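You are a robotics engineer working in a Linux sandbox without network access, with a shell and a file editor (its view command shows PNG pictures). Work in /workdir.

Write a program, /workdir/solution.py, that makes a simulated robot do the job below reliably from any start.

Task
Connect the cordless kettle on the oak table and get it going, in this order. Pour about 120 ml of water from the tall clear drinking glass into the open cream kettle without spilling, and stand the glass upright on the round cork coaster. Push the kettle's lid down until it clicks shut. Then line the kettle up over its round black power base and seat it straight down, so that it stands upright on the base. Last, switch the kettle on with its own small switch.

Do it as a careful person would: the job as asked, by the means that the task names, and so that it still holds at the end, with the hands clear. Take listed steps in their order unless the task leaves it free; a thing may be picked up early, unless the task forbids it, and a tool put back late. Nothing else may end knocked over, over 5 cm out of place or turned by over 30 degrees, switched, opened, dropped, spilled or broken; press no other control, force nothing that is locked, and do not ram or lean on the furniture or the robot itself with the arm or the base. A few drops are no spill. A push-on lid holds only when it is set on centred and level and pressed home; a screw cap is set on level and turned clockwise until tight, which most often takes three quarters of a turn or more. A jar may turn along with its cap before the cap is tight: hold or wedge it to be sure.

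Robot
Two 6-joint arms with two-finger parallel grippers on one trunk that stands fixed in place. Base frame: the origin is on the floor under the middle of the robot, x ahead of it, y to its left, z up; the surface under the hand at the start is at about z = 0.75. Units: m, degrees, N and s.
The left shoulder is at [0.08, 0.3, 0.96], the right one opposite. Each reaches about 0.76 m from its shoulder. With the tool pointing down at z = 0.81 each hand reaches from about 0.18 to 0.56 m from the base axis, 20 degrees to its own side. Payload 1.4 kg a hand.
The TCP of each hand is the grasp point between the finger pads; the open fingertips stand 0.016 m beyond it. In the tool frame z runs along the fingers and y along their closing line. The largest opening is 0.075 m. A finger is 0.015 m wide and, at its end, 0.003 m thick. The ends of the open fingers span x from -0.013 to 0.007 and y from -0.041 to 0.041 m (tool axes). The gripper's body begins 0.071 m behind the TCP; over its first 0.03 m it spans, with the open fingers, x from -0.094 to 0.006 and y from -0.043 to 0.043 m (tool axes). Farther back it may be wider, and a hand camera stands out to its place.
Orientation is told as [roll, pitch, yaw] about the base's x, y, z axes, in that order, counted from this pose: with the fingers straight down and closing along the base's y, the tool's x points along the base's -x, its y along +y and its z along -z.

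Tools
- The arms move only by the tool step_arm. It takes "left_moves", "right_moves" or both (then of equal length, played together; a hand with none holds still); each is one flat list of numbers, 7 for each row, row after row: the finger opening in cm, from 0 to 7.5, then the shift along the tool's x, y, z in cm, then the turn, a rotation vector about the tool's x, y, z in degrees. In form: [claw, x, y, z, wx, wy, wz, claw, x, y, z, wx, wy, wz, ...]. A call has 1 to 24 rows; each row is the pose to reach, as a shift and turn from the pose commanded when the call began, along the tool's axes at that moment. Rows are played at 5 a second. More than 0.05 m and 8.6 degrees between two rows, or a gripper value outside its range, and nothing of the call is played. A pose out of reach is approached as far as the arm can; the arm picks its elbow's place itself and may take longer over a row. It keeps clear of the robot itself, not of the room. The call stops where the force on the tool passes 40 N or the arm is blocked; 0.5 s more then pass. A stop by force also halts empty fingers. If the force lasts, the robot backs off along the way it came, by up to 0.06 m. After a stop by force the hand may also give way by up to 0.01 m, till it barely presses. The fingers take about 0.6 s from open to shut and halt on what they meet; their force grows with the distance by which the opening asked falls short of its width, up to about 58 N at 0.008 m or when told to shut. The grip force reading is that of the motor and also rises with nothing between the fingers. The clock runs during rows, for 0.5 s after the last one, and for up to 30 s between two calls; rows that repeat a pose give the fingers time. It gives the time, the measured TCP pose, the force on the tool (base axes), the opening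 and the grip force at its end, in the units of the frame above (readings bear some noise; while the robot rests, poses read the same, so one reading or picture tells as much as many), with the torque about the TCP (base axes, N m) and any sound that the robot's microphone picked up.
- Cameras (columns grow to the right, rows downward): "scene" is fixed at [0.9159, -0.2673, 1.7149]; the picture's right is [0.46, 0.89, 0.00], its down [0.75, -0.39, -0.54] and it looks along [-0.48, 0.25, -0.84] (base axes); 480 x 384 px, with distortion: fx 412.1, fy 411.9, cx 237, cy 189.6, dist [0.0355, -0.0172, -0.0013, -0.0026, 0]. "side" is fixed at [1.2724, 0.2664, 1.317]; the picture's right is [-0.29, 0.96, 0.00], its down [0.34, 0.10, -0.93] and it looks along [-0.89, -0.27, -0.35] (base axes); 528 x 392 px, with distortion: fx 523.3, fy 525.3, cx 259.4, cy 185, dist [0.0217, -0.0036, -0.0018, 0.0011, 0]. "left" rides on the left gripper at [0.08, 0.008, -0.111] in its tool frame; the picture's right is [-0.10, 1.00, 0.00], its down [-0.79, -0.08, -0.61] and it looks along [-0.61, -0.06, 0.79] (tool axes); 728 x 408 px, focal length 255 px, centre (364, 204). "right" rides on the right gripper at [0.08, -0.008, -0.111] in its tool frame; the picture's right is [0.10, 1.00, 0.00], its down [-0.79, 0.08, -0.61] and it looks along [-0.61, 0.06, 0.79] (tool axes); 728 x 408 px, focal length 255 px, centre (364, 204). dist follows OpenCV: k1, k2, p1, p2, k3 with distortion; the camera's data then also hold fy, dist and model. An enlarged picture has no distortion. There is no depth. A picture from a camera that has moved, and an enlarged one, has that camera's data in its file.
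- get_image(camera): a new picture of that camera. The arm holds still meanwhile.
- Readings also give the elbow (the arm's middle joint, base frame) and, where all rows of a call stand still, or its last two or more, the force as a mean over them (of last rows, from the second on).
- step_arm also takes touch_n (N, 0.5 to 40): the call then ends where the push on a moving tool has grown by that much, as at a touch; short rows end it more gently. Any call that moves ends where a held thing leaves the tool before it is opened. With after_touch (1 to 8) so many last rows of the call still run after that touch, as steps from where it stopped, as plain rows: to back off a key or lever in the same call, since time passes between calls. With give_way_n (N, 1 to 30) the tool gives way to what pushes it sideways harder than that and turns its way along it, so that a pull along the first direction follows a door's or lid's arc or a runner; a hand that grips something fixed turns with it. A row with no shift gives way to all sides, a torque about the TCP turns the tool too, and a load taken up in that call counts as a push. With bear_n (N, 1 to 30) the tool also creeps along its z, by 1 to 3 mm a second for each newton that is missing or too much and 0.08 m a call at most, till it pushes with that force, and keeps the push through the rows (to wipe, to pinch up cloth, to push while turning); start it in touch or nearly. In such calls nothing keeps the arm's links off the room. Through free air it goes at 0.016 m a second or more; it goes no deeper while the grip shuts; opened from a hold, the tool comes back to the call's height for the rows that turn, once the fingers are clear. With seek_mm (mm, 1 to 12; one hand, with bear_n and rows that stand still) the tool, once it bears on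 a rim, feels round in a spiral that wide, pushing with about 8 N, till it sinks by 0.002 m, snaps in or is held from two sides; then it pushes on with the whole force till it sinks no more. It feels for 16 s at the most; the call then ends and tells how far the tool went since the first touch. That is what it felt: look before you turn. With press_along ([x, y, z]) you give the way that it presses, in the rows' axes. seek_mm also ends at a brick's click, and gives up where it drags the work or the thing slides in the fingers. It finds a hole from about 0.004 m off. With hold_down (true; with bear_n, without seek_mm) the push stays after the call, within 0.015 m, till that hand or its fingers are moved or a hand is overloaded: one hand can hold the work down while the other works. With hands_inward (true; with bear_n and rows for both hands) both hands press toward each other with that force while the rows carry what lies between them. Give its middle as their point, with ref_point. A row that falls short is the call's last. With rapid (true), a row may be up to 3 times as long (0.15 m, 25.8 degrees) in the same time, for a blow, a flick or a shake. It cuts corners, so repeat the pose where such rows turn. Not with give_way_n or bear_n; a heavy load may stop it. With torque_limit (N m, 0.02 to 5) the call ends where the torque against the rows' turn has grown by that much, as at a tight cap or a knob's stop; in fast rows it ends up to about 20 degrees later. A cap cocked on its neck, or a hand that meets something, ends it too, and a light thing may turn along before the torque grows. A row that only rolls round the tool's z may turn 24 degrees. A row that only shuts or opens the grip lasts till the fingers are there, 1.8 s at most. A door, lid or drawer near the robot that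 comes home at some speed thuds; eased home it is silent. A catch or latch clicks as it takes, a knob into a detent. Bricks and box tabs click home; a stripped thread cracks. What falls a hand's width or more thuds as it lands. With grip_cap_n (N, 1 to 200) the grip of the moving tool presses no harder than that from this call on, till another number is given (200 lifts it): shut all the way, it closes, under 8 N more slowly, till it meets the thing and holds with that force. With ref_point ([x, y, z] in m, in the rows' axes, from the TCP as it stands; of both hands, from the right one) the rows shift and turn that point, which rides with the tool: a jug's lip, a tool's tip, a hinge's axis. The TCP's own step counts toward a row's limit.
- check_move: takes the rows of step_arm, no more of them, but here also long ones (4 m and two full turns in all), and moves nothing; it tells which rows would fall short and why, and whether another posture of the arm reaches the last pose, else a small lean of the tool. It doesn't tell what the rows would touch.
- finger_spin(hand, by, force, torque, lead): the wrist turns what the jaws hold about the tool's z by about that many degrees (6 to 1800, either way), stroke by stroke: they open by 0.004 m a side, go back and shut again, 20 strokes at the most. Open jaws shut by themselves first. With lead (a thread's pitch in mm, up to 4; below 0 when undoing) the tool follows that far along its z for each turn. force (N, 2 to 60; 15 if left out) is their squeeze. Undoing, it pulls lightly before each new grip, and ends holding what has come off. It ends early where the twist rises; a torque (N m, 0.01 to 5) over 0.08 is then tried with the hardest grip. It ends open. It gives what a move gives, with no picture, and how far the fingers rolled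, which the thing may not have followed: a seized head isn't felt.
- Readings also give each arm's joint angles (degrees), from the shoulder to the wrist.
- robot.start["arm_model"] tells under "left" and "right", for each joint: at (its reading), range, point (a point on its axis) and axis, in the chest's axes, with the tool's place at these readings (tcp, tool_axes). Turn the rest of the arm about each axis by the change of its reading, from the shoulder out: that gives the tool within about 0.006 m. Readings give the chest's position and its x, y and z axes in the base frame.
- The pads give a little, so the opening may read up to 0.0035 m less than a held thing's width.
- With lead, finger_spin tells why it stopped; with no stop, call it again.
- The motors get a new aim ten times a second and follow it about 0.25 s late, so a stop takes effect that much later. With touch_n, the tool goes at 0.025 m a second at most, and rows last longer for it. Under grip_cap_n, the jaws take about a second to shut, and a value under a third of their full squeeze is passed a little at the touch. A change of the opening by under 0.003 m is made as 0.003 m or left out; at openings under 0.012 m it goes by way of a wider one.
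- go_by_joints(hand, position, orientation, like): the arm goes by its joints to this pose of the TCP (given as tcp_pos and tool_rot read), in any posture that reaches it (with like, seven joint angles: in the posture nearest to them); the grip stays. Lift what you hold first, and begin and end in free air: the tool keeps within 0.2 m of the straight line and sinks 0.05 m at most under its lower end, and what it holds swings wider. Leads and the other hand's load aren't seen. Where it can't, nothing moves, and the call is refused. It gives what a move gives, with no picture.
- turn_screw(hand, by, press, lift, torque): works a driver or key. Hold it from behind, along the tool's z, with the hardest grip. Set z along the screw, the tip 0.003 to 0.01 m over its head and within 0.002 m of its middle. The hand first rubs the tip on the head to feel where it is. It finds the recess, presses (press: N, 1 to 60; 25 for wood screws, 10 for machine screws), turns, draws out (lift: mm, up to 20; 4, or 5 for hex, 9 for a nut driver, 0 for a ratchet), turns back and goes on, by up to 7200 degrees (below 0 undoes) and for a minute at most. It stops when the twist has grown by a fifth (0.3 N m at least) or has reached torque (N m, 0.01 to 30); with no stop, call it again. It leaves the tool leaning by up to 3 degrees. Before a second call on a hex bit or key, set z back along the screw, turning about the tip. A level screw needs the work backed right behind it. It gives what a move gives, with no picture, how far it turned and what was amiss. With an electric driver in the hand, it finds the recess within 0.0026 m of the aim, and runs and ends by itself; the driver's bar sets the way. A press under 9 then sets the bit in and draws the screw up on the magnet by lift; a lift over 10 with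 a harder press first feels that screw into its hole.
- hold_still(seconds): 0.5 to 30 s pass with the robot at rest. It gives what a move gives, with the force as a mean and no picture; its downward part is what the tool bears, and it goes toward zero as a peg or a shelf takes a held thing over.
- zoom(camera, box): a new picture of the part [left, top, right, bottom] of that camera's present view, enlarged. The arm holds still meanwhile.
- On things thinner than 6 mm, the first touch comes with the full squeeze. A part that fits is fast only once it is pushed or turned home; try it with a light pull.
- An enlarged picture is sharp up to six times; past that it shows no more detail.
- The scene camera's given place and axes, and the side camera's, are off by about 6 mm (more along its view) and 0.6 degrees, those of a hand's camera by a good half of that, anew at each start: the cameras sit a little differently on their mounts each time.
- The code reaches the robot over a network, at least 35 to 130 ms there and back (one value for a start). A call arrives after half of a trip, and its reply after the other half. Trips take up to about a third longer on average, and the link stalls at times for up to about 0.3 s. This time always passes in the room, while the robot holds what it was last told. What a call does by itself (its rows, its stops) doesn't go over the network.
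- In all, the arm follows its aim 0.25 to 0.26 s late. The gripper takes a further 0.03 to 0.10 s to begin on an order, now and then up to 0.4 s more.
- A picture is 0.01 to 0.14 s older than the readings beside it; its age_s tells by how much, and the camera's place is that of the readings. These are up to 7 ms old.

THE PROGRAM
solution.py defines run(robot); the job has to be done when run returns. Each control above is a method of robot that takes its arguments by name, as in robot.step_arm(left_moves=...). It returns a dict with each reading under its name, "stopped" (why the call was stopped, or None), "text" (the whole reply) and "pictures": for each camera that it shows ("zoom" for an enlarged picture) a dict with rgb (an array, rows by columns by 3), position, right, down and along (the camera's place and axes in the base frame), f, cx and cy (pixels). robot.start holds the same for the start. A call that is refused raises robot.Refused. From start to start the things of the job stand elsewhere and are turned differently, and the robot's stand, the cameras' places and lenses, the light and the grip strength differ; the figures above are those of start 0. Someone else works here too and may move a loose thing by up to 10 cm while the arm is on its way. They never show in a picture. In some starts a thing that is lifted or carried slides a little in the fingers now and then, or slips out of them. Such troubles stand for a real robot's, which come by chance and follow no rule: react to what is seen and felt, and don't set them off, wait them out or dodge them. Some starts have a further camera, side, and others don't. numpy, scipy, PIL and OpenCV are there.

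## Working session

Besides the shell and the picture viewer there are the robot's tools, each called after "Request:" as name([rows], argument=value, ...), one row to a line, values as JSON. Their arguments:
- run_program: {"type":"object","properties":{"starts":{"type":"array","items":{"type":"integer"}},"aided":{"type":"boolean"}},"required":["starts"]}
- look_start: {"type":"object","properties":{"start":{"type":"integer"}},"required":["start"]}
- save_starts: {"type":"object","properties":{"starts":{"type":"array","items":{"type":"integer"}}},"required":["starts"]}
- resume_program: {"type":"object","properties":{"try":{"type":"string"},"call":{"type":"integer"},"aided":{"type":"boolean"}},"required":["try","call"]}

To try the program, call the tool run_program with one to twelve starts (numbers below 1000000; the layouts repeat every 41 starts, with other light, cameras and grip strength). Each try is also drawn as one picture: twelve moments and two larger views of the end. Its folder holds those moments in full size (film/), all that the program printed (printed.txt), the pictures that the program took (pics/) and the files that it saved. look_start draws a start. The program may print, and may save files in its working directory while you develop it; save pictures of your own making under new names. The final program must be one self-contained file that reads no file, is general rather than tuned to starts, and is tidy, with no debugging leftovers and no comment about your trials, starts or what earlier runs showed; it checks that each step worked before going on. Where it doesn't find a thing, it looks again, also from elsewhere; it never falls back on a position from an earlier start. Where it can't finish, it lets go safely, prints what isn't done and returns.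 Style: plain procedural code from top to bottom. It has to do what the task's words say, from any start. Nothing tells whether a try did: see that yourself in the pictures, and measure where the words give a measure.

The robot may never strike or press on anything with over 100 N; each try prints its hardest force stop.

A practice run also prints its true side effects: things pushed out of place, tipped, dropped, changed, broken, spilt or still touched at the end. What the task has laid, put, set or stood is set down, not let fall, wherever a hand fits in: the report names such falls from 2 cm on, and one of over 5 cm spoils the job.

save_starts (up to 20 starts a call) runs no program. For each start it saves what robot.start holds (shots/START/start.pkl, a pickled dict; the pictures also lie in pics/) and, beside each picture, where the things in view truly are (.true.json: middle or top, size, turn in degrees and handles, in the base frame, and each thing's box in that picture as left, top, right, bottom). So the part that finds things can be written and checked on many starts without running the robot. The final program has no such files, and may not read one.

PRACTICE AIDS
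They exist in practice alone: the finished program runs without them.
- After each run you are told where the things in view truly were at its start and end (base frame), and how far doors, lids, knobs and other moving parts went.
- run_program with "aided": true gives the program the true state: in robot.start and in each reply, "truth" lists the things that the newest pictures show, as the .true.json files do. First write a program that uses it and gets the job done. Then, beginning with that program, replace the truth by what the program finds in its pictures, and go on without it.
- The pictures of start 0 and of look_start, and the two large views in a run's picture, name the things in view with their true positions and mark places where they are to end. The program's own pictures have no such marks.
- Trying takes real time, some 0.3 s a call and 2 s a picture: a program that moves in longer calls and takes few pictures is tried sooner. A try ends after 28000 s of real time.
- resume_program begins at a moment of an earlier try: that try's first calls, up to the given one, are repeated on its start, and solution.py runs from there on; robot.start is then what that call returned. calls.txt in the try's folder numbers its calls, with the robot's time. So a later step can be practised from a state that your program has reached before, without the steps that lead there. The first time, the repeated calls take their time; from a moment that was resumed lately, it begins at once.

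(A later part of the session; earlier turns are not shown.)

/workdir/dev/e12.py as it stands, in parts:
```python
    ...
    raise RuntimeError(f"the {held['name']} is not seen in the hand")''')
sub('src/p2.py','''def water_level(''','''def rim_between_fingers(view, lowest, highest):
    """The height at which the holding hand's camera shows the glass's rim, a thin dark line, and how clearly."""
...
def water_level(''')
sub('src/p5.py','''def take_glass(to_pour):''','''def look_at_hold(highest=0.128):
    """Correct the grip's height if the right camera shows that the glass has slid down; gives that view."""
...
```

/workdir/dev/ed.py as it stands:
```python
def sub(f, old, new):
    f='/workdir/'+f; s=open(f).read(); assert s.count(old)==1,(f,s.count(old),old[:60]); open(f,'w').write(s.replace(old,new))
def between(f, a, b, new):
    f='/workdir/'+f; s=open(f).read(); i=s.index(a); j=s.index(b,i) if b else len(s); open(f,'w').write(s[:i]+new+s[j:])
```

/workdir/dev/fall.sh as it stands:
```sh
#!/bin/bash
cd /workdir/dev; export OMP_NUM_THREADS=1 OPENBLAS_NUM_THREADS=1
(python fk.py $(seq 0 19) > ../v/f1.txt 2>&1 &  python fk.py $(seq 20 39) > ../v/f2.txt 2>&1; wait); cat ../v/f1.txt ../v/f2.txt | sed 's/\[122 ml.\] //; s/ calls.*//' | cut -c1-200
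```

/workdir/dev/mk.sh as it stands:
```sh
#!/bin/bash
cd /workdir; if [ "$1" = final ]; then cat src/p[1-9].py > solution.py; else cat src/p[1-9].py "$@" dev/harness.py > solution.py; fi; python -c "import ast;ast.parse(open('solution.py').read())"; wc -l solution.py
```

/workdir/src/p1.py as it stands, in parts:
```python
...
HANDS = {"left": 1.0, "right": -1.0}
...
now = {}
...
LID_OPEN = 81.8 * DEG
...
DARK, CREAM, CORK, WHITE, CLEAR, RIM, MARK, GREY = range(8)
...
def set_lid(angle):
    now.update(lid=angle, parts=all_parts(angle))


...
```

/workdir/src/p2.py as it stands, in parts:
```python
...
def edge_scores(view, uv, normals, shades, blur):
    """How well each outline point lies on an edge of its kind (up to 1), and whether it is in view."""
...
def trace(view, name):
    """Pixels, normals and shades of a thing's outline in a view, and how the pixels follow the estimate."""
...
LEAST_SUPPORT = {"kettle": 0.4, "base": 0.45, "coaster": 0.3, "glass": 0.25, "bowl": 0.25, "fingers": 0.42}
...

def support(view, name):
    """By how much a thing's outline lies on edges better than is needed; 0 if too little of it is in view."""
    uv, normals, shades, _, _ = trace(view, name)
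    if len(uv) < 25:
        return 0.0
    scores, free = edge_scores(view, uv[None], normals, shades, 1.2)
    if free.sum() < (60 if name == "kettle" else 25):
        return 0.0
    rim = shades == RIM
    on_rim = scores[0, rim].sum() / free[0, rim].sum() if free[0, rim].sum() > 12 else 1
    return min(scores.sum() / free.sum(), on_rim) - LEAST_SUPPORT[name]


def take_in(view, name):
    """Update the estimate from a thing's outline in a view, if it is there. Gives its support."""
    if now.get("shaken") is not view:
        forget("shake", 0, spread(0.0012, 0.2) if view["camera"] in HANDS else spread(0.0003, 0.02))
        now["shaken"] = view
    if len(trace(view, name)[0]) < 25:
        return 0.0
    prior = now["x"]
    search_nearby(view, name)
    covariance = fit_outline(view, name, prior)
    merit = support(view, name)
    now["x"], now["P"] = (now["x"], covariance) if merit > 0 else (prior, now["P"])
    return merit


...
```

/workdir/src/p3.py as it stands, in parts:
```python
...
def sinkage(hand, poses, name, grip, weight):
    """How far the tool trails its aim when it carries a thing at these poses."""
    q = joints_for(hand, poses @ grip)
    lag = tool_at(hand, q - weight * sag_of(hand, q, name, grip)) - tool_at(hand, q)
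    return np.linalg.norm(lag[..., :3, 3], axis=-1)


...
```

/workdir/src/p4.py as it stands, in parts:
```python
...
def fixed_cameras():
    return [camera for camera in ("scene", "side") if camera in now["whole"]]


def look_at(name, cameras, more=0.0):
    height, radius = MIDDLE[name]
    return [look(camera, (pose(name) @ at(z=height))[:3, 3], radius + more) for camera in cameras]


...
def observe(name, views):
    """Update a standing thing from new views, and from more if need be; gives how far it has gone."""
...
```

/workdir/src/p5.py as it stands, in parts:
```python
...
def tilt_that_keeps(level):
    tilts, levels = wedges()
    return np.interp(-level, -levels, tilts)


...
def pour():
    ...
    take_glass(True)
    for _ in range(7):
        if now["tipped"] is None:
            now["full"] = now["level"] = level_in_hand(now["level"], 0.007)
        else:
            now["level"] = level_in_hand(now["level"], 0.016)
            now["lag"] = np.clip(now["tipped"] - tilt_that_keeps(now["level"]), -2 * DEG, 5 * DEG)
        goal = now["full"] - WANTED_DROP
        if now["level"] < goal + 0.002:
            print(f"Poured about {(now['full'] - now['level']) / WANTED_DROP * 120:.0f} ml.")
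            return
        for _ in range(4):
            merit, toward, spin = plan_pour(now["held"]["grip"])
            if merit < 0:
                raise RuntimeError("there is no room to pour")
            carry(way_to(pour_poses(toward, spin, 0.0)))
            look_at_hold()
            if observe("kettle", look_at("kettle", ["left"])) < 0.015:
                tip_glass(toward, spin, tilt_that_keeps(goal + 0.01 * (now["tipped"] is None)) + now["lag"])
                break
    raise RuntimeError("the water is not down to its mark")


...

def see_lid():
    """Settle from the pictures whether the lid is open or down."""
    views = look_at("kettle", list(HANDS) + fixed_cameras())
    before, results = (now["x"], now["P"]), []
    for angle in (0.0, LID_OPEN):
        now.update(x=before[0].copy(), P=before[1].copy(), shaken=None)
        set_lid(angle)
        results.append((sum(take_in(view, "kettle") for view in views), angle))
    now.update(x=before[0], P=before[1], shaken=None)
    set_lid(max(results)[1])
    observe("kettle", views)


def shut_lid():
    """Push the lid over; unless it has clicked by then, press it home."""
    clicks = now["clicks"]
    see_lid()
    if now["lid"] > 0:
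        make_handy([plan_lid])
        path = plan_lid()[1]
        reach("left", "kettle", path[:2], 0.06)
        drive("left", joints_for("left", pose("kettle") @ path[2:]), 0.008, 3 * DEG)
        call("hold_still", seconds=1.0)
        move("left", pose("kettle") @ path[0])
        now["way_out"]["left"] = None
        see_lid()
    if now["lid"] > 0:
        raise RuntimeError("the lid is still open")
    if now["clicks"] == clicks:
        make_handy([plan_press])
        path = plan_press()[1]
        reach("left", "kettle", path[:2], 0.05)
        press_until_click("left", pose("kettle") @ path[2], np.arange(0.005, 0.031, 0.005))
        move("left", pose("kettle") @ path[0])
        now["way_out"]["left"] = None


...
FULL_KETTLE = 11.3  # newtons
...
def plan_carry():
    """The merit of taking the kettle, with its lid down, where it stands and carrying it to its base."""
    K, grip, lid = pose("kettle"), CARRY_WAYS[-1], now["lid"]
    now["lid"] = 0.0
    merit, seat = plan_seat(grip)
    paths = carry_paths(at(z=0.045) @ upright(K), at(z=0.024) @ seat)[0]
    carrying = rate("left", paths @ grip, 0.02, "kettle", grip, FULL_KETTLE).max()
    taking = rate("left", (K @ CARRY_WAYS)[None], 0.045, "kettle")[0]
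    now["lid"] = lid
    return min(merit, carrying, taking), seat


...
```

```bash
cd /workdir/dev; cat > e13.py <<'E'
from ed import *
sub('src/p5.py','''    now["lid"] = lid
    return min(merit, carrying, taking), seat''','''    now["lid"] = lid
    return min(merit, carrying, taking, 2 * (0.084 - sinkage("left", paths[0, 0], "kettle", grip, FULL_KETTLE))), seat''')
between('src/p5.py','def see_lid():','def shut_lid','''def see_lid():
    """Settle from the pictures whether the lid is open or down, by which outline finds more edges."""
    views = look_at("kettle", list(HANDS) + fixed_cameras())
    before, edges = (now["x"], now["P"]), {0.0: 0.0, LID_OPEN: 15.0}
    for angle in edges:
        now.update(x=before[0].copy(), P=before[1].copy(), shaken=None)
        set_lid(angle)
        for view in views:
            take_in(view, "kettle")
            edges[angle] += outline_scores(view, "kettle")[0].sum()
    now.update(x=before[0], P=before[1], shaken=None)
    set_lid(max(edges, key=edges.get))
    observe("kettle", views)


''')
between('src/p2.py','def support(','def take_in','''def outline_scores(view, name):
    """The edge scores and the shades of those points of a thing's outline that are in view."""
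    uv, normals, shades, _, _ = trace(view, name)
    if len(uv) < 25:
        return np.zeros(0), np.zeros(0)
    scores, free = edge_scores(view, uv[None], normals, shades, 1.2)
    return scores[0, free[0] > 0], shades[free[0] > 0]


def support(view, name):
    """By how much a thing's outline lies on edges better than is needed; 0 if too little of it is in view."""
    scores, shades = outline_scores(view, name)
    if len(scores) < (60 if name == "kettle" else 25):
        return 0.0
    on_rim = scores[shades == RIM]
    return min(scores.mean(), on_rim.mean() if len(on_rim) > 12 else 1) - LEAST_SUPPORT[name]


''')
sub('src/p5.py','''goal + 0.002:''','''goal + 0.0025:''')
sub('src/p5.py','''tilt_that_keeps(goal + 0.01 * (now["tipped"] is None)) + now["lag"])''','''tilt_that_keeps(goal + (0.001 if now["tipped"] else 0.01)) + now["lag"])''')
E
python e13.py; ./mk.sh; sed -n 1,60p fk.py | cut -c1-160; time ./fall.sh
```

```text
1872 solution.py
import lib
exec(open('fake.py').read().replace('from lib import *',''),lib.__dict__)
import sys
for n in map(int,sys.argv[1:]): lib.dry(n)
Traceback (most recent call last):
  File "<string>", line 43, in dry
  File "/workdir/src/p5.py", line 569, in run
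    step()
    ~~~~^^
  File "/workdir/src/p5.py", line 256, in pour
    take_glass(True)
    ~~~~~~~~~~^^^^^^
  File "/workdir/src/p5.py", line 165, in take_glass
    look_at_hold()
    ~~~~~~~~~~~~^^
  File "/workdir/src/p5.py", line 143, in look_at_hold
    rim, clear = rim_between_fingers(view, *held["grip"][2, 3] + np.array([0.008, 0.072]))
                 ~~~~~~~~~~~~~~~~~~~^^^^^^^^^^^^^^^^^^^^^^^^^^^^^^^^^^^^^^^^^^^^^^^^^^^^^^
  File "/workdir/src/p2.py", line 362, in rim_between_fingers
    uv, normals, up = ring_pixels(view, 0.029, heights, False)
                      ~~~~~~~~~~~^^^^^^^^^^^^^^^^^^^^^^^^^^^^^
  File "/workdir/src/p2.py", line 342, in ring_pixels
    uv = project(view, place(G @ at(z=heights), ring))
  File "/workdir/src/p2.py", line 40, in project
    return to_pixels(view, place(inv(camera_pose(view)), points))
                                     ~~~~~~~~~~~^^^^^^
  File "/workdir/src/p2.py", line 19, in camera_pose
    camera, errors = view["camera"], x[..., SLOT[view["camera"]]]
                     ~~~~^^^^^^^^^^
TypeError: 'NoneType' object is not subscriptable
 0 l:k136 >95 r:g357 | 26
Traceback (most recent call last):
  File "<string>", line 43, in dry
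  File "/workdir/src/p5.py", line 569, in run
    step()
    ~~~~^^
  File "/workdir/src/p5.py", line 256, in pour
    take_glass(True)
    ~~~~~~~~~~^^^^^^
  File "/workdir/src/p5.py", line 165, in take_glass
    look_at_hold()
    ~~~~~~~~~~~~^^
  File "/workdir/src/p5.py", line 143, in look_at_hold
    rim, clear = rim_between_fingers(view, *held["grip"][2, 3] + np.array([0.008, 0.072]))
                 ~~~~~~~~~~~~~~~~~~~^^^^^^^^^^^^^^^^^^^^^^^^^^^^^^^^^^^^^^^^^^^^^^^^^^^^^^
  File "/workdir/src/p2.py", line 362, in rim_between_fingers
    uv, normals, up = ring_pixels(view, 0.029, heights, False)
                      ~~~~~~~~~~~^^^^^^^^^^^^^^^^^^^^^^^^^^^^^
  File "/workdir/src/p2.py", line 342, in ring_pixels
    uv = project(view, place(G @ at(z=heights), ring))
  File "/workdir/src/p2.py", line 40, in project
    return to_pixels(view, place(inv(camera_pose(view)), points))
                                     ~~~~~~~~~~~^^^^^^
  File "/workdir/src/p2.py", line 19, in camera_pose
    camera, errors = view["camera"], x[..., SLOT[view["camera"]]]
                     ~~~~^^^^^^^^^^
TypeError: 'NoneType' object is not subscriptable
 1 l:rim0 >76 l:k76 >95 r:g53 | 38
Traceback (most recent call last):
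  File "<string>", line 43, in dry
  File "/workdir/src/p5.py", line 569, in run
    step()
    ~~~~^^
  File "/workdir/src/p5.py", line 256, in pour
    take_glass(True)
    ~~~~~~~~~~^^^^^^
  File "/workdir/src/p5.py", line 165, in take_glass
    look_at_hold()
    ~~~~~~~~~~~~^^
  File "/workdir/src/p5.py", line 143, in look_at_hold
    rim, clear = rim_between_fingers(view, *held["grip"][2, 3] + np.array([0.008, 0.072]))
                 ~~~~~~~~~~~~~~~~~~~^^^^^^^^^^^^^^^^^^^^^^^^^^^^^^^^^^^^^^^^^^^^^^^^^^^^^^
  File "/workdir/src/p2.py", line 362, in rim_between_fingers
    uv, normals, up = ring_pixels(view, 0.029, heights, False)
                      ~~~~~~~~~~~^^^^^^^^^^^^^^^^^^^^^^^^^^^^^
  File "/workdir/src/p2.py", line 342, in ring_pixels
    uv = project(view, place(G @ at(z=heights), ring))
  File "/workdir/src/p2.py", line 40, in project
    return to_pixels(view, place(inv(camera_pose(view)), points))
                                     ~~~~~~~~~~~^^^^^^
  File "/workdir/src/p2.py", line 19, in camera_pose
    camera, errors = view["camera"], x[..., SLOT[view["camera"]]]
                     ~~~~^^^^^^^^^^
TypeError: 'NoneType' object is not subscriptable
 2 l:k174 >95 r:g308 | 25
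Traceback (most recent call last):
  File "<string>", line 43, in dry
  File "/workdir/src/p5.py", line 569, in run
    step()
    ~~~~^^
  File "/workdir/src/p5.py", line 256, in pour
    take_glass(True)
    ~~~~~~~~~~^^^^^^
  File "/workdir/src/p5.py", line 165, in take_glass
    look_at_hold()
    ~~~~~~~~~~~~^^
  File "/workdir/src/p5.py", line 143, in look_at_hold
    rim, clear = rim_between_fingers(view, *held["grip"][2, 3] + np.array([0.008, 0.072]))
                 ~~~~~~~~~~~~~~~~~~~^^^^^^^^^^^^^^^^^^^^^^^^^^^^^^^^^^^^^^^^^^^^^^^^^^^^^^
  File "/workdir/src/p2.py", line 362, in rim_between_fingers
    uv, normals, up = ring_pixels(view, 0.029, heights, False)
                      ~~~~~~~~~~~^^^^^^^^^^^^^^^^^^^^^^^^^^^^^
  File "/workdir/src/p2.py", line 342, in ring_pixels
    uv = project(view, place(G @ at(z=heights), ring))
  File "/workdir/src/p2.py", line 40, in project
    return to_pixels(view, place(inv(camera_pose(view)), points))
                                     ~~~~~~~~~~~^^^^^^
  File "/workdir/src/p2.py", line 19, in camera_pose
    camera, errors = view["camera"], x[..., SLOT[view["camera"]]]
                     ~~~~^^^^^^^^^^
TypeError: 'NoneType' object is not subscriptable
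 3 l:rim3 >77 l:k77 >95 r:g53 | 37
Traceback (most recent call last):
  File "<string>", line 43, in dry
  File "/workdir/src/p5.py", line 569, in run
    step()
    ~~~~^^
  File "/workdir/src/p5.py", line 256, in pour
    take_glass(True)
    ~~~~~~~~~~^^^^^^
  File "/workdir/src/p5.py", line 165, in take_glass
    look_at_hold()
    ~~~~~~~~~~~~^^
  File "/workdir/src/p5.py", line 143, in look_at_hold
    rim, clear = rim_between_fingers(view, *held["grip"][2, 3] + np.array([0.008, 0.072]))
                 ~~~~~~~~~~~~~~~~~~~^^^^^^^^^^^^^^^^^^^^^^^^^^^^^^^^^^^^^^^^^^^^^^^^^^^^^^
  File "/workdir/src/p2.py", line 362, in rim_between_fingers
    uv, normals, up = ring_pixels(view, 0.029, heights, False)
                      ~~~~~~~~~~~^^^^^^^^^^^^^^^^^^^^^^^^^^^^^
  File "/workdir/src/p2.py", line 342, in ring_pixels
    uv = project(view, place(G @ at(z=heights), ring))
  File "/workdir/src/p2.py", line 40, in project
    return to_pixels(view, place(inv(camera_pose(view)), points))
                                     ~~~~~~~~~~~^^^^^^
  File "/workdir/src/p2.py", line 19, in camera_pose
    camera, errors = view["camera"], x[..., SLOT[view["camera"]]]
                     ~~~~^^^^^^^^^^
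TypeError: 'NoneType' object is not subscriptable
 4 l:rim10 >78 l:k78 >95 r:g25 | 37
Traceback (most recent call last):
  File "<string>", line 43, in dry
  File "/workdir/src/p5.py", line 569, in run
    step()
    ~~~~^^
  File "/workdir/src/p5.py", line 256, in pour
    take_glass(True)
    ~~~~~~~~~~^^^^^^
  File "/workdir/src/p5.py", line 165, in take_glass
    look_at_hold()
    ~~~~~~~~~~~~^^
  File "/workdir/src/p5.py", line 143, in look_at_hold
    rim, clear = rim_between_fingers(view, *held["grip"][2, 3] + np.array([0.008, 0.072]))
                 ~~~~~~~~~~~~~~~~~~~^^^^^^^^^^^^^^^^^^^^^^^^^^^^^^^^^^^^^^^^^^^^^^^^^^^^^^
  File "/workdir/src/p2.py", line 362, in rim_between_fingers
    uv, normals, up = ring_pixels(view, 0.029, heights, False)
                      ~~~~~~~~~~~^^^^^^^^^^^^^^^^^^^^^^^^^^^^^
  File "/workdir/src/p2.py", line 342, in ring_pixels
    uv = project(view, place(G @ at(z=heights), ring))
  File "/workdir/src/p2.py", line 40, in project
    return to_pixels(view, place(inv(camera_pose(view)), points))
                                     ~~~~~~~~~~~^^^^^^
  File "/workdir/src/p2.py", line 19, in camera_pose
    camera, errors = view["camera"], x[..., SLOT[view["camera"]]]
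                     ~~~~^^^^^^^^^^
TypeError: 'NoneType' object is not subscriptable
 5 l:rim7 >77 l:k77 >95 r:g53 | 37
Traceback (most recent call last):
  File "<string>", line 43, in dry
  File "/workdir/src/p5.py", line 569, in run
    step()
    ~~~~^^
  File "/workdir/src/p5.py", line 256, in pour
    take_glass(True)
    ~~~~~~~~~~^^^^^^
  File "/workdir/src/p5.py", line 165, in take_glass
    look_at_hold()
    ~~~~~~~~~~~~^^
  File "/workdir/src/p5.py", line 143, in look_at_hold
    rim, clear = rim_between_fingers(view, *held["grip"][2, 3] + np.array([0.008, 0.072]))
                 ~~~~~~~~~~~~~~~~~~~^^^^^^^^^^^^^^^^^^^^^^^^^^^^^^^^^^^^^^^^^^^^^^^^^^^^^^
  File "/workdir/src/p2.py", line 362, in rim_between_fingers
    uv, normals, up = ring_pixels(view, 0.029, heights, False)
                      ~~~~~~~~~~~^^^^^^^^^^^^^^^^^^^^^^^^^^^^^
  File "/workdir/src/p2.py", line 342, in ring_pixels
    uv = project(view, place(G @ at(z=heights), ring))
  File "/workdir/src/p2.py", line 40, in project
    return to_pixels(view, place(inv(camera_pose(view)), points))
                                     ~~~~~~~~~~~^^^^^^
  File "/workdir/src/p2.py", line 19, in camera_pose
    camera, errors = view["camera"], x[..., SLOT[view["camera"]]]
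                     ~~~~^^^^^^^^^^
TypeError: 'NoneType' object is not subscriptable
 6 l:k174 >95 r:g39 | 27
Traceback (most recent call last):
  File "<string>", line 43, in dry
  File "/workdir/src/p5.py", line 569, in run
    step()
    ~~~~^^
  File "/workdir/src/p5.py", line 256, in pour
    take_glass(True)
    ~~~~~~~~~~^^^^^^
  File "/workdir/src/p5.py", line 165, in take_glass
    look_at_hold()
    ~~~~~~~~~~~~^^
  File "/workdir/src/p5.py", line 143, in look_at_hold
    rim, clear = rim_between_fingers(view, *held["grip"][2, 3] + np.array([0.008, 0.072]))
                 ~~~~~~~~~~~~~~~~~~~^^^^^^^^^^^^^^^^^^^^^^^^^^^^^^^^^^^^^^^^^^^^^^^^^^^^^^
  File "/workdir/src/p2.py", line 362, in rim_between_fingers
    uv, normals, up = ring_pixels(view, 0.029, heights, False)
                      ~~~~~~~~~~~^^^^^^^^^^^^^^^^^^^^^^^^^^^^^
  File "/workdir/src/p2.py", line 342, in ring_pixels
    uv = project(view, place(G @ at(z=heights), ring))
  File "/workdir/src/p2.py", line 40, in project
    return to_pixels(view, place(inv(camera_pose(view)), points))
                                     ~~~~~~~~~~~^^^^^^
  File "/workdir/src/p2.py", line 19, in camera_pose
    camera, errors = view["camera"], x[..., SLOT[view["camera"]]]
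                     ~~~~^^^^^^^^^^
TypeError: 'NoneType' object is not subscriptable
 7 l:rim355 >75 l:k75 >95 r:g315 | 37
Traceback (most recent call last):
  File "<string>", line 43, in dry
  File "/workdir/src/p5.py", line 569, in run
    step()
    ~~~~^^
  File "/workdir/src/p5.py", line 256, in pour
    take_glass(True)
    ~~~~~~~~~~^^^^^^
  File "/workdir/src/p5.py", line 165, in take_glass
    look_at_hold()
    ~~~~~~~~~~~~^^
  File "/workdir/src/p5.py", line 143, in look_at_hold
    rim, clear = rim_between_fingers(view, *held["grip"][2, 3] + np.array([0.008, 0.072]))
                 ~~~~~~~~~~~~~~~~~~~^^^^^^^^^^^^^^^^^^^^^^^^^^^^^^^^^^^^^^^^^^^^^^^^^^^^^^
  File "/workdir/src/p2.py", line 362, in rim_between_fingers
    uv, normals, up = ring_pixels(view, 0.029, heights, False)
                      ~~~~~~~~~~~^^^^^^^^^^^^^^^^^^^^^^^^^^^^^
  File "/workdir/src/p2.py", line 342, in ring_pixels
    uv = project(view, place(G @ at(z=heights), ring))
  File "/workdir/src/p2.py", line 40, in project
    return to_pixels(view, place(inv(camera_pose(view)), points))
                                     ~~~~~~~~~~~^^^^^^
  File "/workdir/src/p2.py", line 19, in camera_pose
    camera, errors = view["camera"], x[..., SLOT[view["camera"]]]
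                     ~~~~^^^^^^^^^^
TypeError: 'NoneType' object is not subscriptable
 8 l:k172 >95 r:g25 | 27
Traceback (most recent call last):
  File "<string>", line 43, in dry
  File "/workdir/src/p5.py", line 569, in run
    step()
    ~~~~^^
  File "/workdir/src/p5.py", line 256, in pour
    take_glass(True)
    ~~~~~~~~~~^^^^^^
  File "/workdir/src/p5.py", line 165, in take_glass
    look_at_hold()
    ~~~~~~~~~~~~^^
  File "/workdir/src/p5.py", line 143, in look_at_hold
    rim, clear = rim_between_fingers(view, *held["grip"][2, 3] + np.array([0.008, 0.072]))
                 ~~~~~~~~~~~~~~~~~~~^^^^^^^^^^^^^^^^^^^^^^^^^^^^^^^^^^^^^^^^^^^^^^^^^^^^^^
  File "/workdir/src/p2.py", line 362, in rim_between_fingers
    uv, normals, up = ring_pixels(view, 0.029, heights, False)
                      ~~~~~~~~~~~^^^^^^^^^^^^^^^^^^^^^^^^^^^^^
  File "/workdir/src/p2.py", line 342, in ring_pixels
    uv = project(view, place(G @ at(z=heights), ring))
  File "/workdir/src/p2.py", line 40, in project
    return to_pixels(view, place(inv(camera_pose(view)), points))
                                     ~~~~~~~~~~~^^^^^^
  File "/workdir/src/p2.py", line 19, in camera_pose
    camera, errors = view["camera"], x[..., SLOT[view["camera"]]]
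                     ~~~~^^^^^^^^^^
TypeError: 'NoneType' object is not subscriptable
 9 l:rim357 >75 l:k75 >95 r:g60 | 37
Traceback (most recent call last):
  File "<string>", line 43, in dry
  File "/workdir/src/p5.py", line 569, in run
    step()
    ~~~~^^
  File "/workdir/src/p5.py", line 256, in pour
    take_glass(True)
    ~~~~~~~~~~^^^^^^
  File "/workdir/src/p5.py", line 165, in take_glass
    look_at_hold()
    ~~~~~~~~~~~~^^
  File "/workdir/src/p5.py", line 143, in look_at_hold
    rim, clear = rim_between_fingers(view, *held["grip"][2, 3] + np.array([0.008, 0.072]))
                 ~~~~~~~~~~~~~~~~~~~^^^^^^^^^^^^^^^^^^^^^^^^^^^^^^^^^^^^^^^^^^^^^^^^^^^^^^
  File "/workdir/src/p2.py", line 362, in rim_between_fingers
    uv, normals, up = ring_pixels(view, 0.029, heights, False)
                      ~~~~~~~~~~~^^^^^^^^^^^^^^^^^^^^^^^^^^^^^
  File "/workdir/src/p2.py", line 342, in ring_pixels
    uv = project(view, place(G @ at(z=heights), ring))
  File "/workdir/src/p2.py", line 40, in project
    return to_pixels(view, place(inv(camera_pose(view)), points))
                                     ~~~~~~~~~~~^^^^^^
  File "/workdir/src/p2.py", line 19, in camera_pose
    camera, errors = view["camera"], x[..., SLOT[view["camera"]]]
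                     ~~~~^^^^^^^^^^
TypeError: 'NoneType' object is not subscriptable
10 l:k175 >95 r:g25 | 27
Traceback (most recent call last):
  File "<string>", line 43, in dry
  File "/workdir/src/p5.py", line 569, in run
    step()
    ~~~~^^
  File "/workdir/src/p5.py", line 256, in pour
    take_glass(True)
    ~~~~~~~~~~^^^^^^
  File "/workdir/src/p5.py", line 165, in take_glass
    look_at_hold()
    ~~~~~~~~~~~~^^
  File "/workdir/src/p5.py", line 143, in look_at_hold
    rim, clear = rim_between_fingers(view, *held["grip"][2, 3] + np.array([0.008, 0.072]))
                 ~~~~~~~~~~~~~~~~~~~^^^^^^^^^^^^^^^^^^^^^^^^^^^^^^^^^^^^^^^^^^^^^^^^^^^^^^
  File "/workdir/src/p2.py", line 362, in rim_between_fingers
    uv, normals, up = ring_pixels(view, 0.029, heights, False)
                      ~~~~~~~~~~~^^^^^^^^^^^^^^^^^^^^^^^^^^^^^
  File "/workdir/src/p2.py", line 342, in ring_pixels
    uv = project(view, place(G @ at(z=heights), ring))
  File "/workdir/src/p2.py", line 40, in project
    return to_pixels(view, place(inv(camera_pose(view)), points))
                                     ~~~~~~~~~~~^^^^^^
< truncated lines 325-767 >
...File "/workdir/src/p5.py", line 256, in pour
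    take_glass(True)
    ~~~~~~~~~~^^^^^^
  File "/workdir/src/p5.py", line 165, in take_glass
    look_at_hold()
    ~~~~~~~~~~~~^^
  File "/workdir/src/p5.py", line 143, in look_at_hold
    rim, clear = rim_between_fingers(view, *held["grip"][2, 3] + np.array([0.008, 0.072]))
                 ~~~~~~~~~~~~~~~~~~~^^^^^^^^^^^^^^^^^^^^^^^^^^^^^^^^^^^^^^^^^^^^^^^^^^^^^^
  File "/workdir/src/p2.py", line 362, in rim_between_fingers
    uv, normals, up = ring_pixels(view, 0.029, heights, False)
                      ~~~~~~~~~~~^^^^^^^^^^^^^^^^^^^^^^^^^^^^^
  File "/workdir/src/p2.py", line 342, in ring_pixels
    uv = project(view, place(G @ at(z=heights), ring))
  File "/workdir/src/p2.py", line 40, in project
    return to_pixels(view, place(inv(camera_pose(view)), points))
                                     ~~~~~~~~~~~^^^^^^
  File "/workdir/src/p2.py", line 19, in camera_pose
    camera, errors = view["camera"], x[..., SLOT[view["camera"]]]
                     ~~~~^^^^^^^^^^
TypeError: 'NoneType' object is not subscriptable
28 l:k84 >95 r:g315 | 26
Traceback (most recent call last):
  File "<string>", line 43, in dry
  File "/workdir/src/p5.py", line 569, in run
    step()
    ~~~~^^
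  File "/workdir/src/p5.py", line 256, in pour
    take_glass(True)
    ~~~~~~~~~~^^^^^^
  File "/workdir/src/p5.py", line 165, in take_glass
    look_at_hold()
    ~~~~~~~~~~~~^^
  File "/workdir/src/p5.py", line 143, in look_at_hold
    rim, clear = rim_between_fingers(view, *held["grip"][2, 3] + np.array([0.008, 0.072]))
                 ~~~~~~~~~~~~~~~~~~~^^^^^^^^^^^^^^^^^^^^^^^^^^^^^^^^^^^^^^^^^^^^^^^^^^^^^^
  File "/workdir/src/p2.py", line 362, in rim_between_fingers
    uv, normals, up = ring_pixels(view, 0.029, heights, False)
                      ~~~~~~~~~~~^^^^^^^^^^^^^^^^^^^^^^^^^^^^^
  File "/workdir/src/p2.py", line 342, in ring_pixels
    uv = project(view, place(G @ at(z=heights), ring))
  File "/workdir/src/p2.py", line 40, in project
    return to_pixels(view, place(inv(camera_pose(view)), points))
                                     ~~~~~~~~~~~^^^^^^
  File "/workdir/src/p2.py", line 19, in camera_pose
    camera, errors = view["camera"], x[..., SLOT[view["camera"]]]
                     ~~~~^^^^^^^^^^
TypeError: 'NoneType' object is not subscriptable
29 l:k197 >95 r:g46 | 27
Traceback (most recent call last):
  File "<string>", line 43, in dry
  File "/workdir/src/p5.py", line 569, in run
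    step()
    ~~~~^^
  File "/workdir/src/p5.py", line 256, in pour
    take_glass(True)
    ~~~~~~~~~~^^^^^^
  File "/workdir/src/p5.py", line 165, in take_glass
    look_at_hold()
    ~~~~~~~~~~~~^^
  File "/workdir/src/p5.py", line 143, in look_at_hold
    rim, clear = rim_between_fingers(view, *held["grip"][2, 3] + np.array([0.008, 0.072]))
                 ~~~~~~~~~~~~~~~~~~~^^^^^^^^^^^^^^^^^^^^^^^^^^^^^^^^^^^^^^^^^^^^^^^^^^^^^^
  File "/workdir/src/p2.py", line 362, in rim_between_fingers
    uv, normals, up = ring_pixels(view, 0.029, heights, False)
                      ~~~~~~~~~~~^^^^^^^^^^^^^^^^^^^^^^^^^^^^^
  File "/workdir/src/p2.py", line 342, in ring_pixels
    uv = project(view, place(G @ at(z=heights), ring))
  File "/workdir/src/p2.py", line 40, in project
    return to_pixels(view, place(inv(camera_pose(view)), points))
                                     ~~~~~~~~~~~^^^^^^
  File "/workdir/src/p2.py", line 19, in camera_pose
    camera, errors = view["camera"], x[..., SLOT[view["camera"]]]
                     ~~~~^^^^^^^^^^
TypeError: 'NoneType' object is not subscriptable
30 l:rim358 >76 l:k76 >95 r:g60 | 37
Traceback (most recent call last):
  File "<string>", line 43, in dry
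  File "/workdir/src/p5.py", line 569, in run
    step()
    ~~~~^^
  File "/workdir/src/p5.py", line 256, in pour
    take_glass(True)
    ~~~~~~~~~~^^^^^^
  File "/workdir/src/p5.py", line 165, in take_glass
    look_at_hold()
    ~~~~~~~~~~~~^^
  File "/workdir/src/p5.py", line 143, in look_at_hold
    rim, clear = rim_between_fingers(view, *held["grip"][2, 3] + np.array([0.008, 0.072]))
                 ~~~~~~~~~~~~~~~~~~~^^^^^^^^^^^^^^^^^^^^^^^^^^^^^^^^^^^^^^^^^^^^^^^^^^^^^^
  File "/workdir/src/p2.py", line 362, in rim_between_fingers
    uv, normals, up = ring_pixels(view, 0.029, heights, False)
                      ~~~~~~~~~~~^^^^^^^^^^^^^^^^^^^^^^^^^^^^^
  File "/workdir/src/p2.py", line 342, in ring_pixels
    uv = project(view, place(G @ at(z=heights), ring))
  File "/workdir/src/p2.py", line 40, in project
    return to_pixels(view, place(inv(camera_pose(view)), points))
                                     ~~~~~~~~~~~^^^^^^
  File "/workdir/src/p2.py", line 19, in camera_pose
    camera, errors = view["camera"], x[..., SLOT[view["camera"]]]
                     ~~~~^^^^^^^^^^
TypeError: 'NoneType' object is not subscriptable
31 l:k95 >95 r:g357 | 26
Traceback (most recent call last):
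  File "<string>", line 43, in dry
  File "/workdir/src/p5.py", line 569, in run
    step()
    ~~~~^^
  File "/workdir/src/p5.py", line 256, in pour
    take_glass(True)
    ~~~~~~~~~~^^^^^^
  File "/workdir/src/p5.py", line 165, in take_glass
    look_at_hold()
    ~~~~~~~~~~~~^^
  File "/workdir/src/p5.py", line 143, in look_at_hold
    rim, clear = rim_between_fingers(view, *held["grip"][2, 3] + np.array([0.008, 0.072]))
                 ~~~~~~~~~~~~~~~~~~~^^^^^^^^^^^^^^^^^^^^^^^^^^^^^^^^^^^^^^^^^^^^^^^^^^^^^^
  File "/workdir/src/p2.py", line 362, in rim_between_fingers
    uv, normals, up = ring_pixels(view, 0.029, heights, False)
                      ~~~~~~~~~~~^^^^^^^^^^^^^^^^^^^^^^^^^^^^^
  File "/workdir/src/p2.py", line 342, in ring_pixels
    uv = project(view, place(G @ at(z=heights), ring))
  File "/workdir/src/p2.py", line 40, in project
    return to_pixels(view, place(inv(camera_pose(view)), points))
                                     ~~~~~~~~~~~^^^^^^
  File "/workdir/src/p2.py", line 19, in camera_pose
    camera, errors = view["camera"], x[..., SLOT[view["camera"]]]
                     ~~~~^^^^^^^^^^
TypeError: 'NoneType' object is not subscriptable
32 r:rim5 >95 r:g329 | 27
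Traceback (most recent call last):
  File "<string>", line 43, in dry
  File "/workdir/src/p5.py", line 569, in run
    step()
    ~~~~^^
  File "/workdir/src/p5.py", line 256, in pour
    take_glass(True)
    ~~~~~~~~~~^^^^^^
  File "/workdir/src/p5.py", line 165, in take_glass
    look_at_hold()
    ~~~~~~~~~~~~^^
  File "/workdir/src/p5.py", line 143, in look_at_hold
    rim, clear = rim_between_fingers(view, *held["grip"][2, 3] + np.array([0.008, 0.072]))
                 ~~~~~~~~~~~~~~~~~~~^^^^^^^^^^^^^^^^^^^^^^^^^^^^^^^^^^^^^^^^^^^^^^^^^^^^^^
  File "/workdir/src/p2.py", line 362, in rim_between_fingers
    uv, normals, up = ring_pixels(view, 0.029, heights, False)
                      ~~~~~~~~~~~^^^^^^^^^^^^^^^^^^^^^^^^^^^^^
  File "/workdir/src/p2.py", line 342, in ring_pixels
    uv = project(view, place(G @ at(z=heights), ring))
  File "/workdir/src/p2.py", line 40, in project
    return to_pixels(view, place(inv(camera_pose(view)), points))
                                     ~~~~~~~~~~~^^^^^^
  File "/workdir/src/p2.py", line 19, in camera_pose
    camera, errors = view["camera"], x[..., SLOT[view["camera"]]]
                     ~~~~^^^^^^^^^^
TypeError: 'NoneType' object is not subscriptable
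33 l:rim356 >75 l:k75 >95 r:g53 | 37
Traceback (most recent call last):
  File "<string>", line 43, in dry
  File "/workdir/src/p5.py", line 569, in run
    step()
    ~~~~^^
  File "/workdir/src/p5.py", line 256, in pour
    take_glass(True)
    ~~~~~~~~~~^^^^^^
  File "/workdir/src/p5.py", line 165, in take_glass
    look_at_hold()
    ~~~~~~~~~~~~^^
  File "/workdir/src/p5.py", line 143, in look_at_hold
    rim, clear = rim_between_fingers(view, *held["grip"][2, 3] + np.array([0.008, 0.072]))
                 ~~~~~~~~~~~~~~~~~~~^^^^^^^^^^^^^^^^^^^^^^^^^^^^^^^^^^^^^^^^^^^^^^^^^^^^^^
  File "/workdir/src/p2.py", line 362, in rim_between_fingers
    uv, normals, up = ring_pixels(view, 0.029, heights, False)
                      ~~~~~~~~~~~^^^^^^^^^^^^^^^^^^^^^^^^^^^^^
  File "/workdir/src/p2.py", line 342, in ring_pixels
    uv = project(view, place(G @ at(z=heights), ring))
  File "/workdir/src/p2.py", line 40, in project
    return to_pixels(view, place(inv(camera_pose(view)), points))
                                     ~~~~~~~~~~~^^^^^^
  File "/workdir/src/p2.py", line 19, in camera_pose
    camera, errors = view["camera"], x[..., SLOT[view["camera"]]]
                     ~~~~^^^^^^^^^^
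TypeError: 'NoneType' object is not subscriptable
34 l:rim15 >79 r:g60 | 28
Traceback (most recent call last):
  File "<string>", line 43, in dry
  File "/workdir/src/p5.py", line 569, in run
    step()
    ~~~~^^
  File "/workdir/src/p5.py", line 256, in pour
    take_glass(True)
    ~~~~~~~~~~^^^^^^
  File "/workdir/src/p5.py", line 165, in take_glass
    look_at_hold()
    ~~~~~~~~~~~~^^
  File "/workdir/src/p5.py", line 143, in look_at_hold
    rim, clear = rim_between_fingers(view, *held["grip"][2, 3] + np.array([0.008, 0.072]))
                 ~~~~~~~~~~~~~~~~~~~^^^^^^^^^^^^^^^^^^^^^^^^^^^^^^^^^^^^^^^^^^^^^^^^^^^^^^
  File "/workdir/src/p2.py", line 362, in rim_between_fingers
    uv, normals, up = ring_pixels(view, 0.029, heights, False)
                      ~~~~~~~~~~~^^^^^^^^^^^^^^^^^^^^^^^^^^^^^
  File "/workdir/src/p2.py", line 342, in ring_pixels
    uv = project(view, place(G @ at(z=heights), ring))
  File "/workdir/src/p2.py", line 40, in project
    return to_pixels(view, place(inv(camera_pose(view)), points))
                                     ~~~~~~~~~~~^^^^^^
  File "/workdir/src/p2.py", line 19, in camera_pose
    camera, errors = view["camera"], x[..., SLOT[view["camera"]]]
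                     ~~~~^^^^^^^^^^
TypeError: 'NoneType' object is not subscriptable
35 l:k189 >95 r:g46 | 28
Traceback (most recent call last):
  File "<string>", line 43, in dry
  File "/workdir/src/p5.py", line 569, in run
    step()
    ~~~~^^
  File "/workdir/src/p5.py", line 256, in pour
    take_glass(True)
    ~~~~~~~~~~^^^^^^
  File "/workdir/src/p5.py", line 165, in take_glass
    look_at_hold()
    ~~~~~~~~~~~~^^
  File "/workdir/src/p5.py", line 143, in look_at_hold
    rim, clear = rim_between_fingers(view, *held["grip"][2, 3] + np.array([0.008, 0.072]))
                 ~~~~~~~~~~~~~~~~~~~^^^^^^^^^^^^^^^^^^^^^^^^^^^^^^^^^^^^^^^^^^^^^^^^^^^^^^
  File "/workdir/src/p2.py", line 362, in rim_between_fingers
    uv, normals, up = ring_pixels(view, 0.029, heights, False)
                      ~~~~~~~~~~~^^^^^^^^^^^^^^^^^^^^^^^^^^^^^
  File "/workdir/src/p2.py", line 342, in ring_pixels
    uv = project(view, place(G @ at(z=heights), ring))
  File "/workdir/src/p2.py", line 40, in project
    return to_pixels(view, place(inv(camera_pose(view)), points))
                                     ~~~~~~~~~~~^^^^^^
  File "/workdir/src/p2.py", line 19, in camera_pose
    camera, errors = view["camera"], x[..., SLOT[view["camera"]]]
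                     ~~~~^^^^^^^^^^
TypeError: 'NoneType' object is not subscriptable
36 l:rim352 >74 l:k74 >95 r:g322 | 37
Traceback (most recent call last):
  File "<string>", line 43, in dry
  File "/workdir/src/p5.py", line 569, in run
    step()
    ~~~~^^
  File "/workdir/src/p5.py", line 256, in pour
    take_glass(True)
    ~~~~~~~~~~^^^^^^
  File "/workdir/src/p5.py", line 165, in take_glass
    look_at_hold()
    ~~~~~~~~~~~~^^
  File "/workdir/src/p5.py", line 143, in look_at_hold
    rim, clear = rim_between_fingers(view, *held["grip"][2, 3] + np.array([0.008, 0.072]))
                 ~~~~~~~~~~~~~~~~~~~^^^^^^^^^^^^^^^^^^^^^^^^^^^^^^^^^^^^^^^^^^^^^^^^^^^^^^
  File "/workdir/src/p2.py", line 362, in rim_between_fingers
    uv, normals, up = ring_pixels(view, 0.029, heights, False)
                      ~~~~~~~~~~~^^^^^^^^^^^^^^^^^^^^^^^^^^^^^
  File "/workdir/src/p2.py", line 342, in ring_pixels
    uv = project(view, place(G @ at(z=heights), ring))
  File "/workdir/src/p2.py", line 40, in project
    return to_pixels(view, place(inv(camera_pose(view)), points))
                                     ~~~~~~~~~~~^^^^^^
  File "/workdir/src/p2.py", line 19, in camera_pose
    camera, errors = view["camera"], x[..., SLOT[view["camera"]]]
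                     ~~~~^^^^^^^^^^
TypeError: 'NoneType' object is not subscriptable
37 l:rim342 >72 l:k72 >95 r:g308 | 38
Traceback (most recent call last):
  File "<string>", line 43, in dry
  File "/workdir/src/p5.py", line 569, in run
    step()
    ~~~~^^
  File "/workdir/src/p5.py", line 256, in pour
    take_glass(True)
    ~~~~~~~~~~^^^^^^
  File "/workdir/src/p5.py", line 165, in take_glass
    look_at_hold()
    ~~~~~~~~~~~~^^
  File "/workdir/src/p5.py", line 143, in look_at_hold
    rim, clear = rim_between_fingers(view, *held["grip"][2, 3] + np.array([0.008, 0.072]))
                 ~~~~~~~~~~~~~~~~~~~^^^^^^^^^^^^^^^^^^^^^^^^^^^^^^^^^^^^^^^^^^^^^^^^^^^^^^
  File "/workdir/src/p2.py", line 362, in rim_between_fingers
    uv, normals, up = ring_pixels(view, 0.029, heights, False)
                      ~~~~~~~~~~~^^^^^^^^^^^^^^^^^^^^^^^^^^^^^
  File "/workdir/src/p2.py", line 342, in ring_pixels
    uv = project(view, place(G @ at(z=heights), ring))
  File "/workdir/src/p2.py", line 40, in project
    return to_pixels(view, place(inv(camera_pose(view)), points))
                                     ~~~~~~~~~~~^^^^^^
  File "/workdir/src/p2.py", line 19, in camera_pose
    camera, errors = view["camera"], x[..., SLOT[view["camera"]]]
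                     ~~~~^^^^^^^^^^
TypeError: 'NoneType' object is not subscriptable
38 l:rim270 >218 l:k218 >95 r:g53 | 38
Traceback (most recent call last):
  File "<string>", line 43, in dry
  File "/workdir/src/p5.py", line 569, in run
    step()
    ~~~~^^
  File "/workdir/src/p5.py", line 256, in pour
    take_glass(True)
    ~~~~~~~~~~^^^^^^
  File "/workdir/src/p5.py", line 165, in take_glass
    look_at_hold()
    ~~~~~~~~~~~~^^
  File "/workdir/src/p5.py", line 143, in look_at_hold
    rim, clear = rim_between_fingers(view, *held["grip"][2, 3] + np.array([0.008, 0.072]))
                 ~~~~~~~~~~~~~~~~~~~^^^^^^^^^^^^^^^^^^^^^^^^^^^^^^^^^^^^^^^^^^^^^^^^^^^^^^
  File "/workdir/src/p2.py", line 362, in rim_between_fingers
    uv, normals, up = ring_pixels(view, 0.029, heights, False)
                      ~~~~~~~~~~~^^^^^^^^^^^^^^^^^^^^^^^^^^^^^
  File "/workdir/src/p2.py", line 342, in ring_pixels
    uv = project(view, place(G @ at(z=heights), ring))
  File "/workdir/src/p2.py", line 40, in project
    return to_pixels(view, place(inv(camera_pose(view)), points))
                                     ~~~~~~~~~~~^^^^^^
  File "/workdir/src/p2.py", line 19, in camera_pose
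    camera, errors = view["camera"], x[..., SLOT[view["camera"]]]
                     ~~~~^^^^^^^^^^
TypeError: 'NoneType' object is not subscriptable
39 r:g74 | 15
real	2m10.052s
user	4m3.658s
sys	0m4.844s
```

Request:
save_starts(starts=[41,57,63,77,98,123,205,333,1001,5002,20003,777777])

```text
shots/41: start.pkl, pics/000_scene.true.json, pics/000_right.true.json, pics/000_left.true.json, pics/000_side.true.json
shots/57: start.pkl, pics/000_scene.true.json, pics/000_right.true.json, pics/000_left.true.json, pics/000_side.true.json
shots/63: start.pkl, pics/000_scene.true.json, pics/000_right.true.json, pics/000_left.true.json, pics/000_side.true.json
shots/77: start.pkl, pics/000_scene.true.json, pics/000_right.true.json, pics/000_left.true.json, pics/000_side.true.json
shots/98: start.pkl, pics/000_scene.true.json, pics/000_right.true.json, pics/000_left.true.json, pics/000_side.true.json
shots/123: start.pkl, pics/000_scene.true.json, pics/000_right.true.json, pics/000_left.true.json, pics/000_side.true.json
shots/205: start.pkl, pics/000_scene.true.json, pics/000_right.true.json, pics/000_left.true.json, pics/000_side.true.json
shots/333: start.pkl, pics/000_scene.true.json, pics/000_right.true.json, pics/000_left.true.json, pics/000_side.true.json
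shots/1001: start.pkl, pics/000_scene.true.json, pics/000_right.true.json, pics/000_left.true.json, pics/000_side.true.json
shots/5002: start.pkl, pics/000_scene.true.json, pics/000_right.true.json, pics/000_left.true.json, pics/000_side.true.json
shots/20003: start.pkl, pics/000_scene.true.json, pics/000_right.true.json, pics/000_left.true.json, pics/000_side.true.json
shots/777777: start.pkl, pics/000_scene.true.json, pics/000_right.true.json, pics/000_left.true.json, pics/000_side.true.json
```

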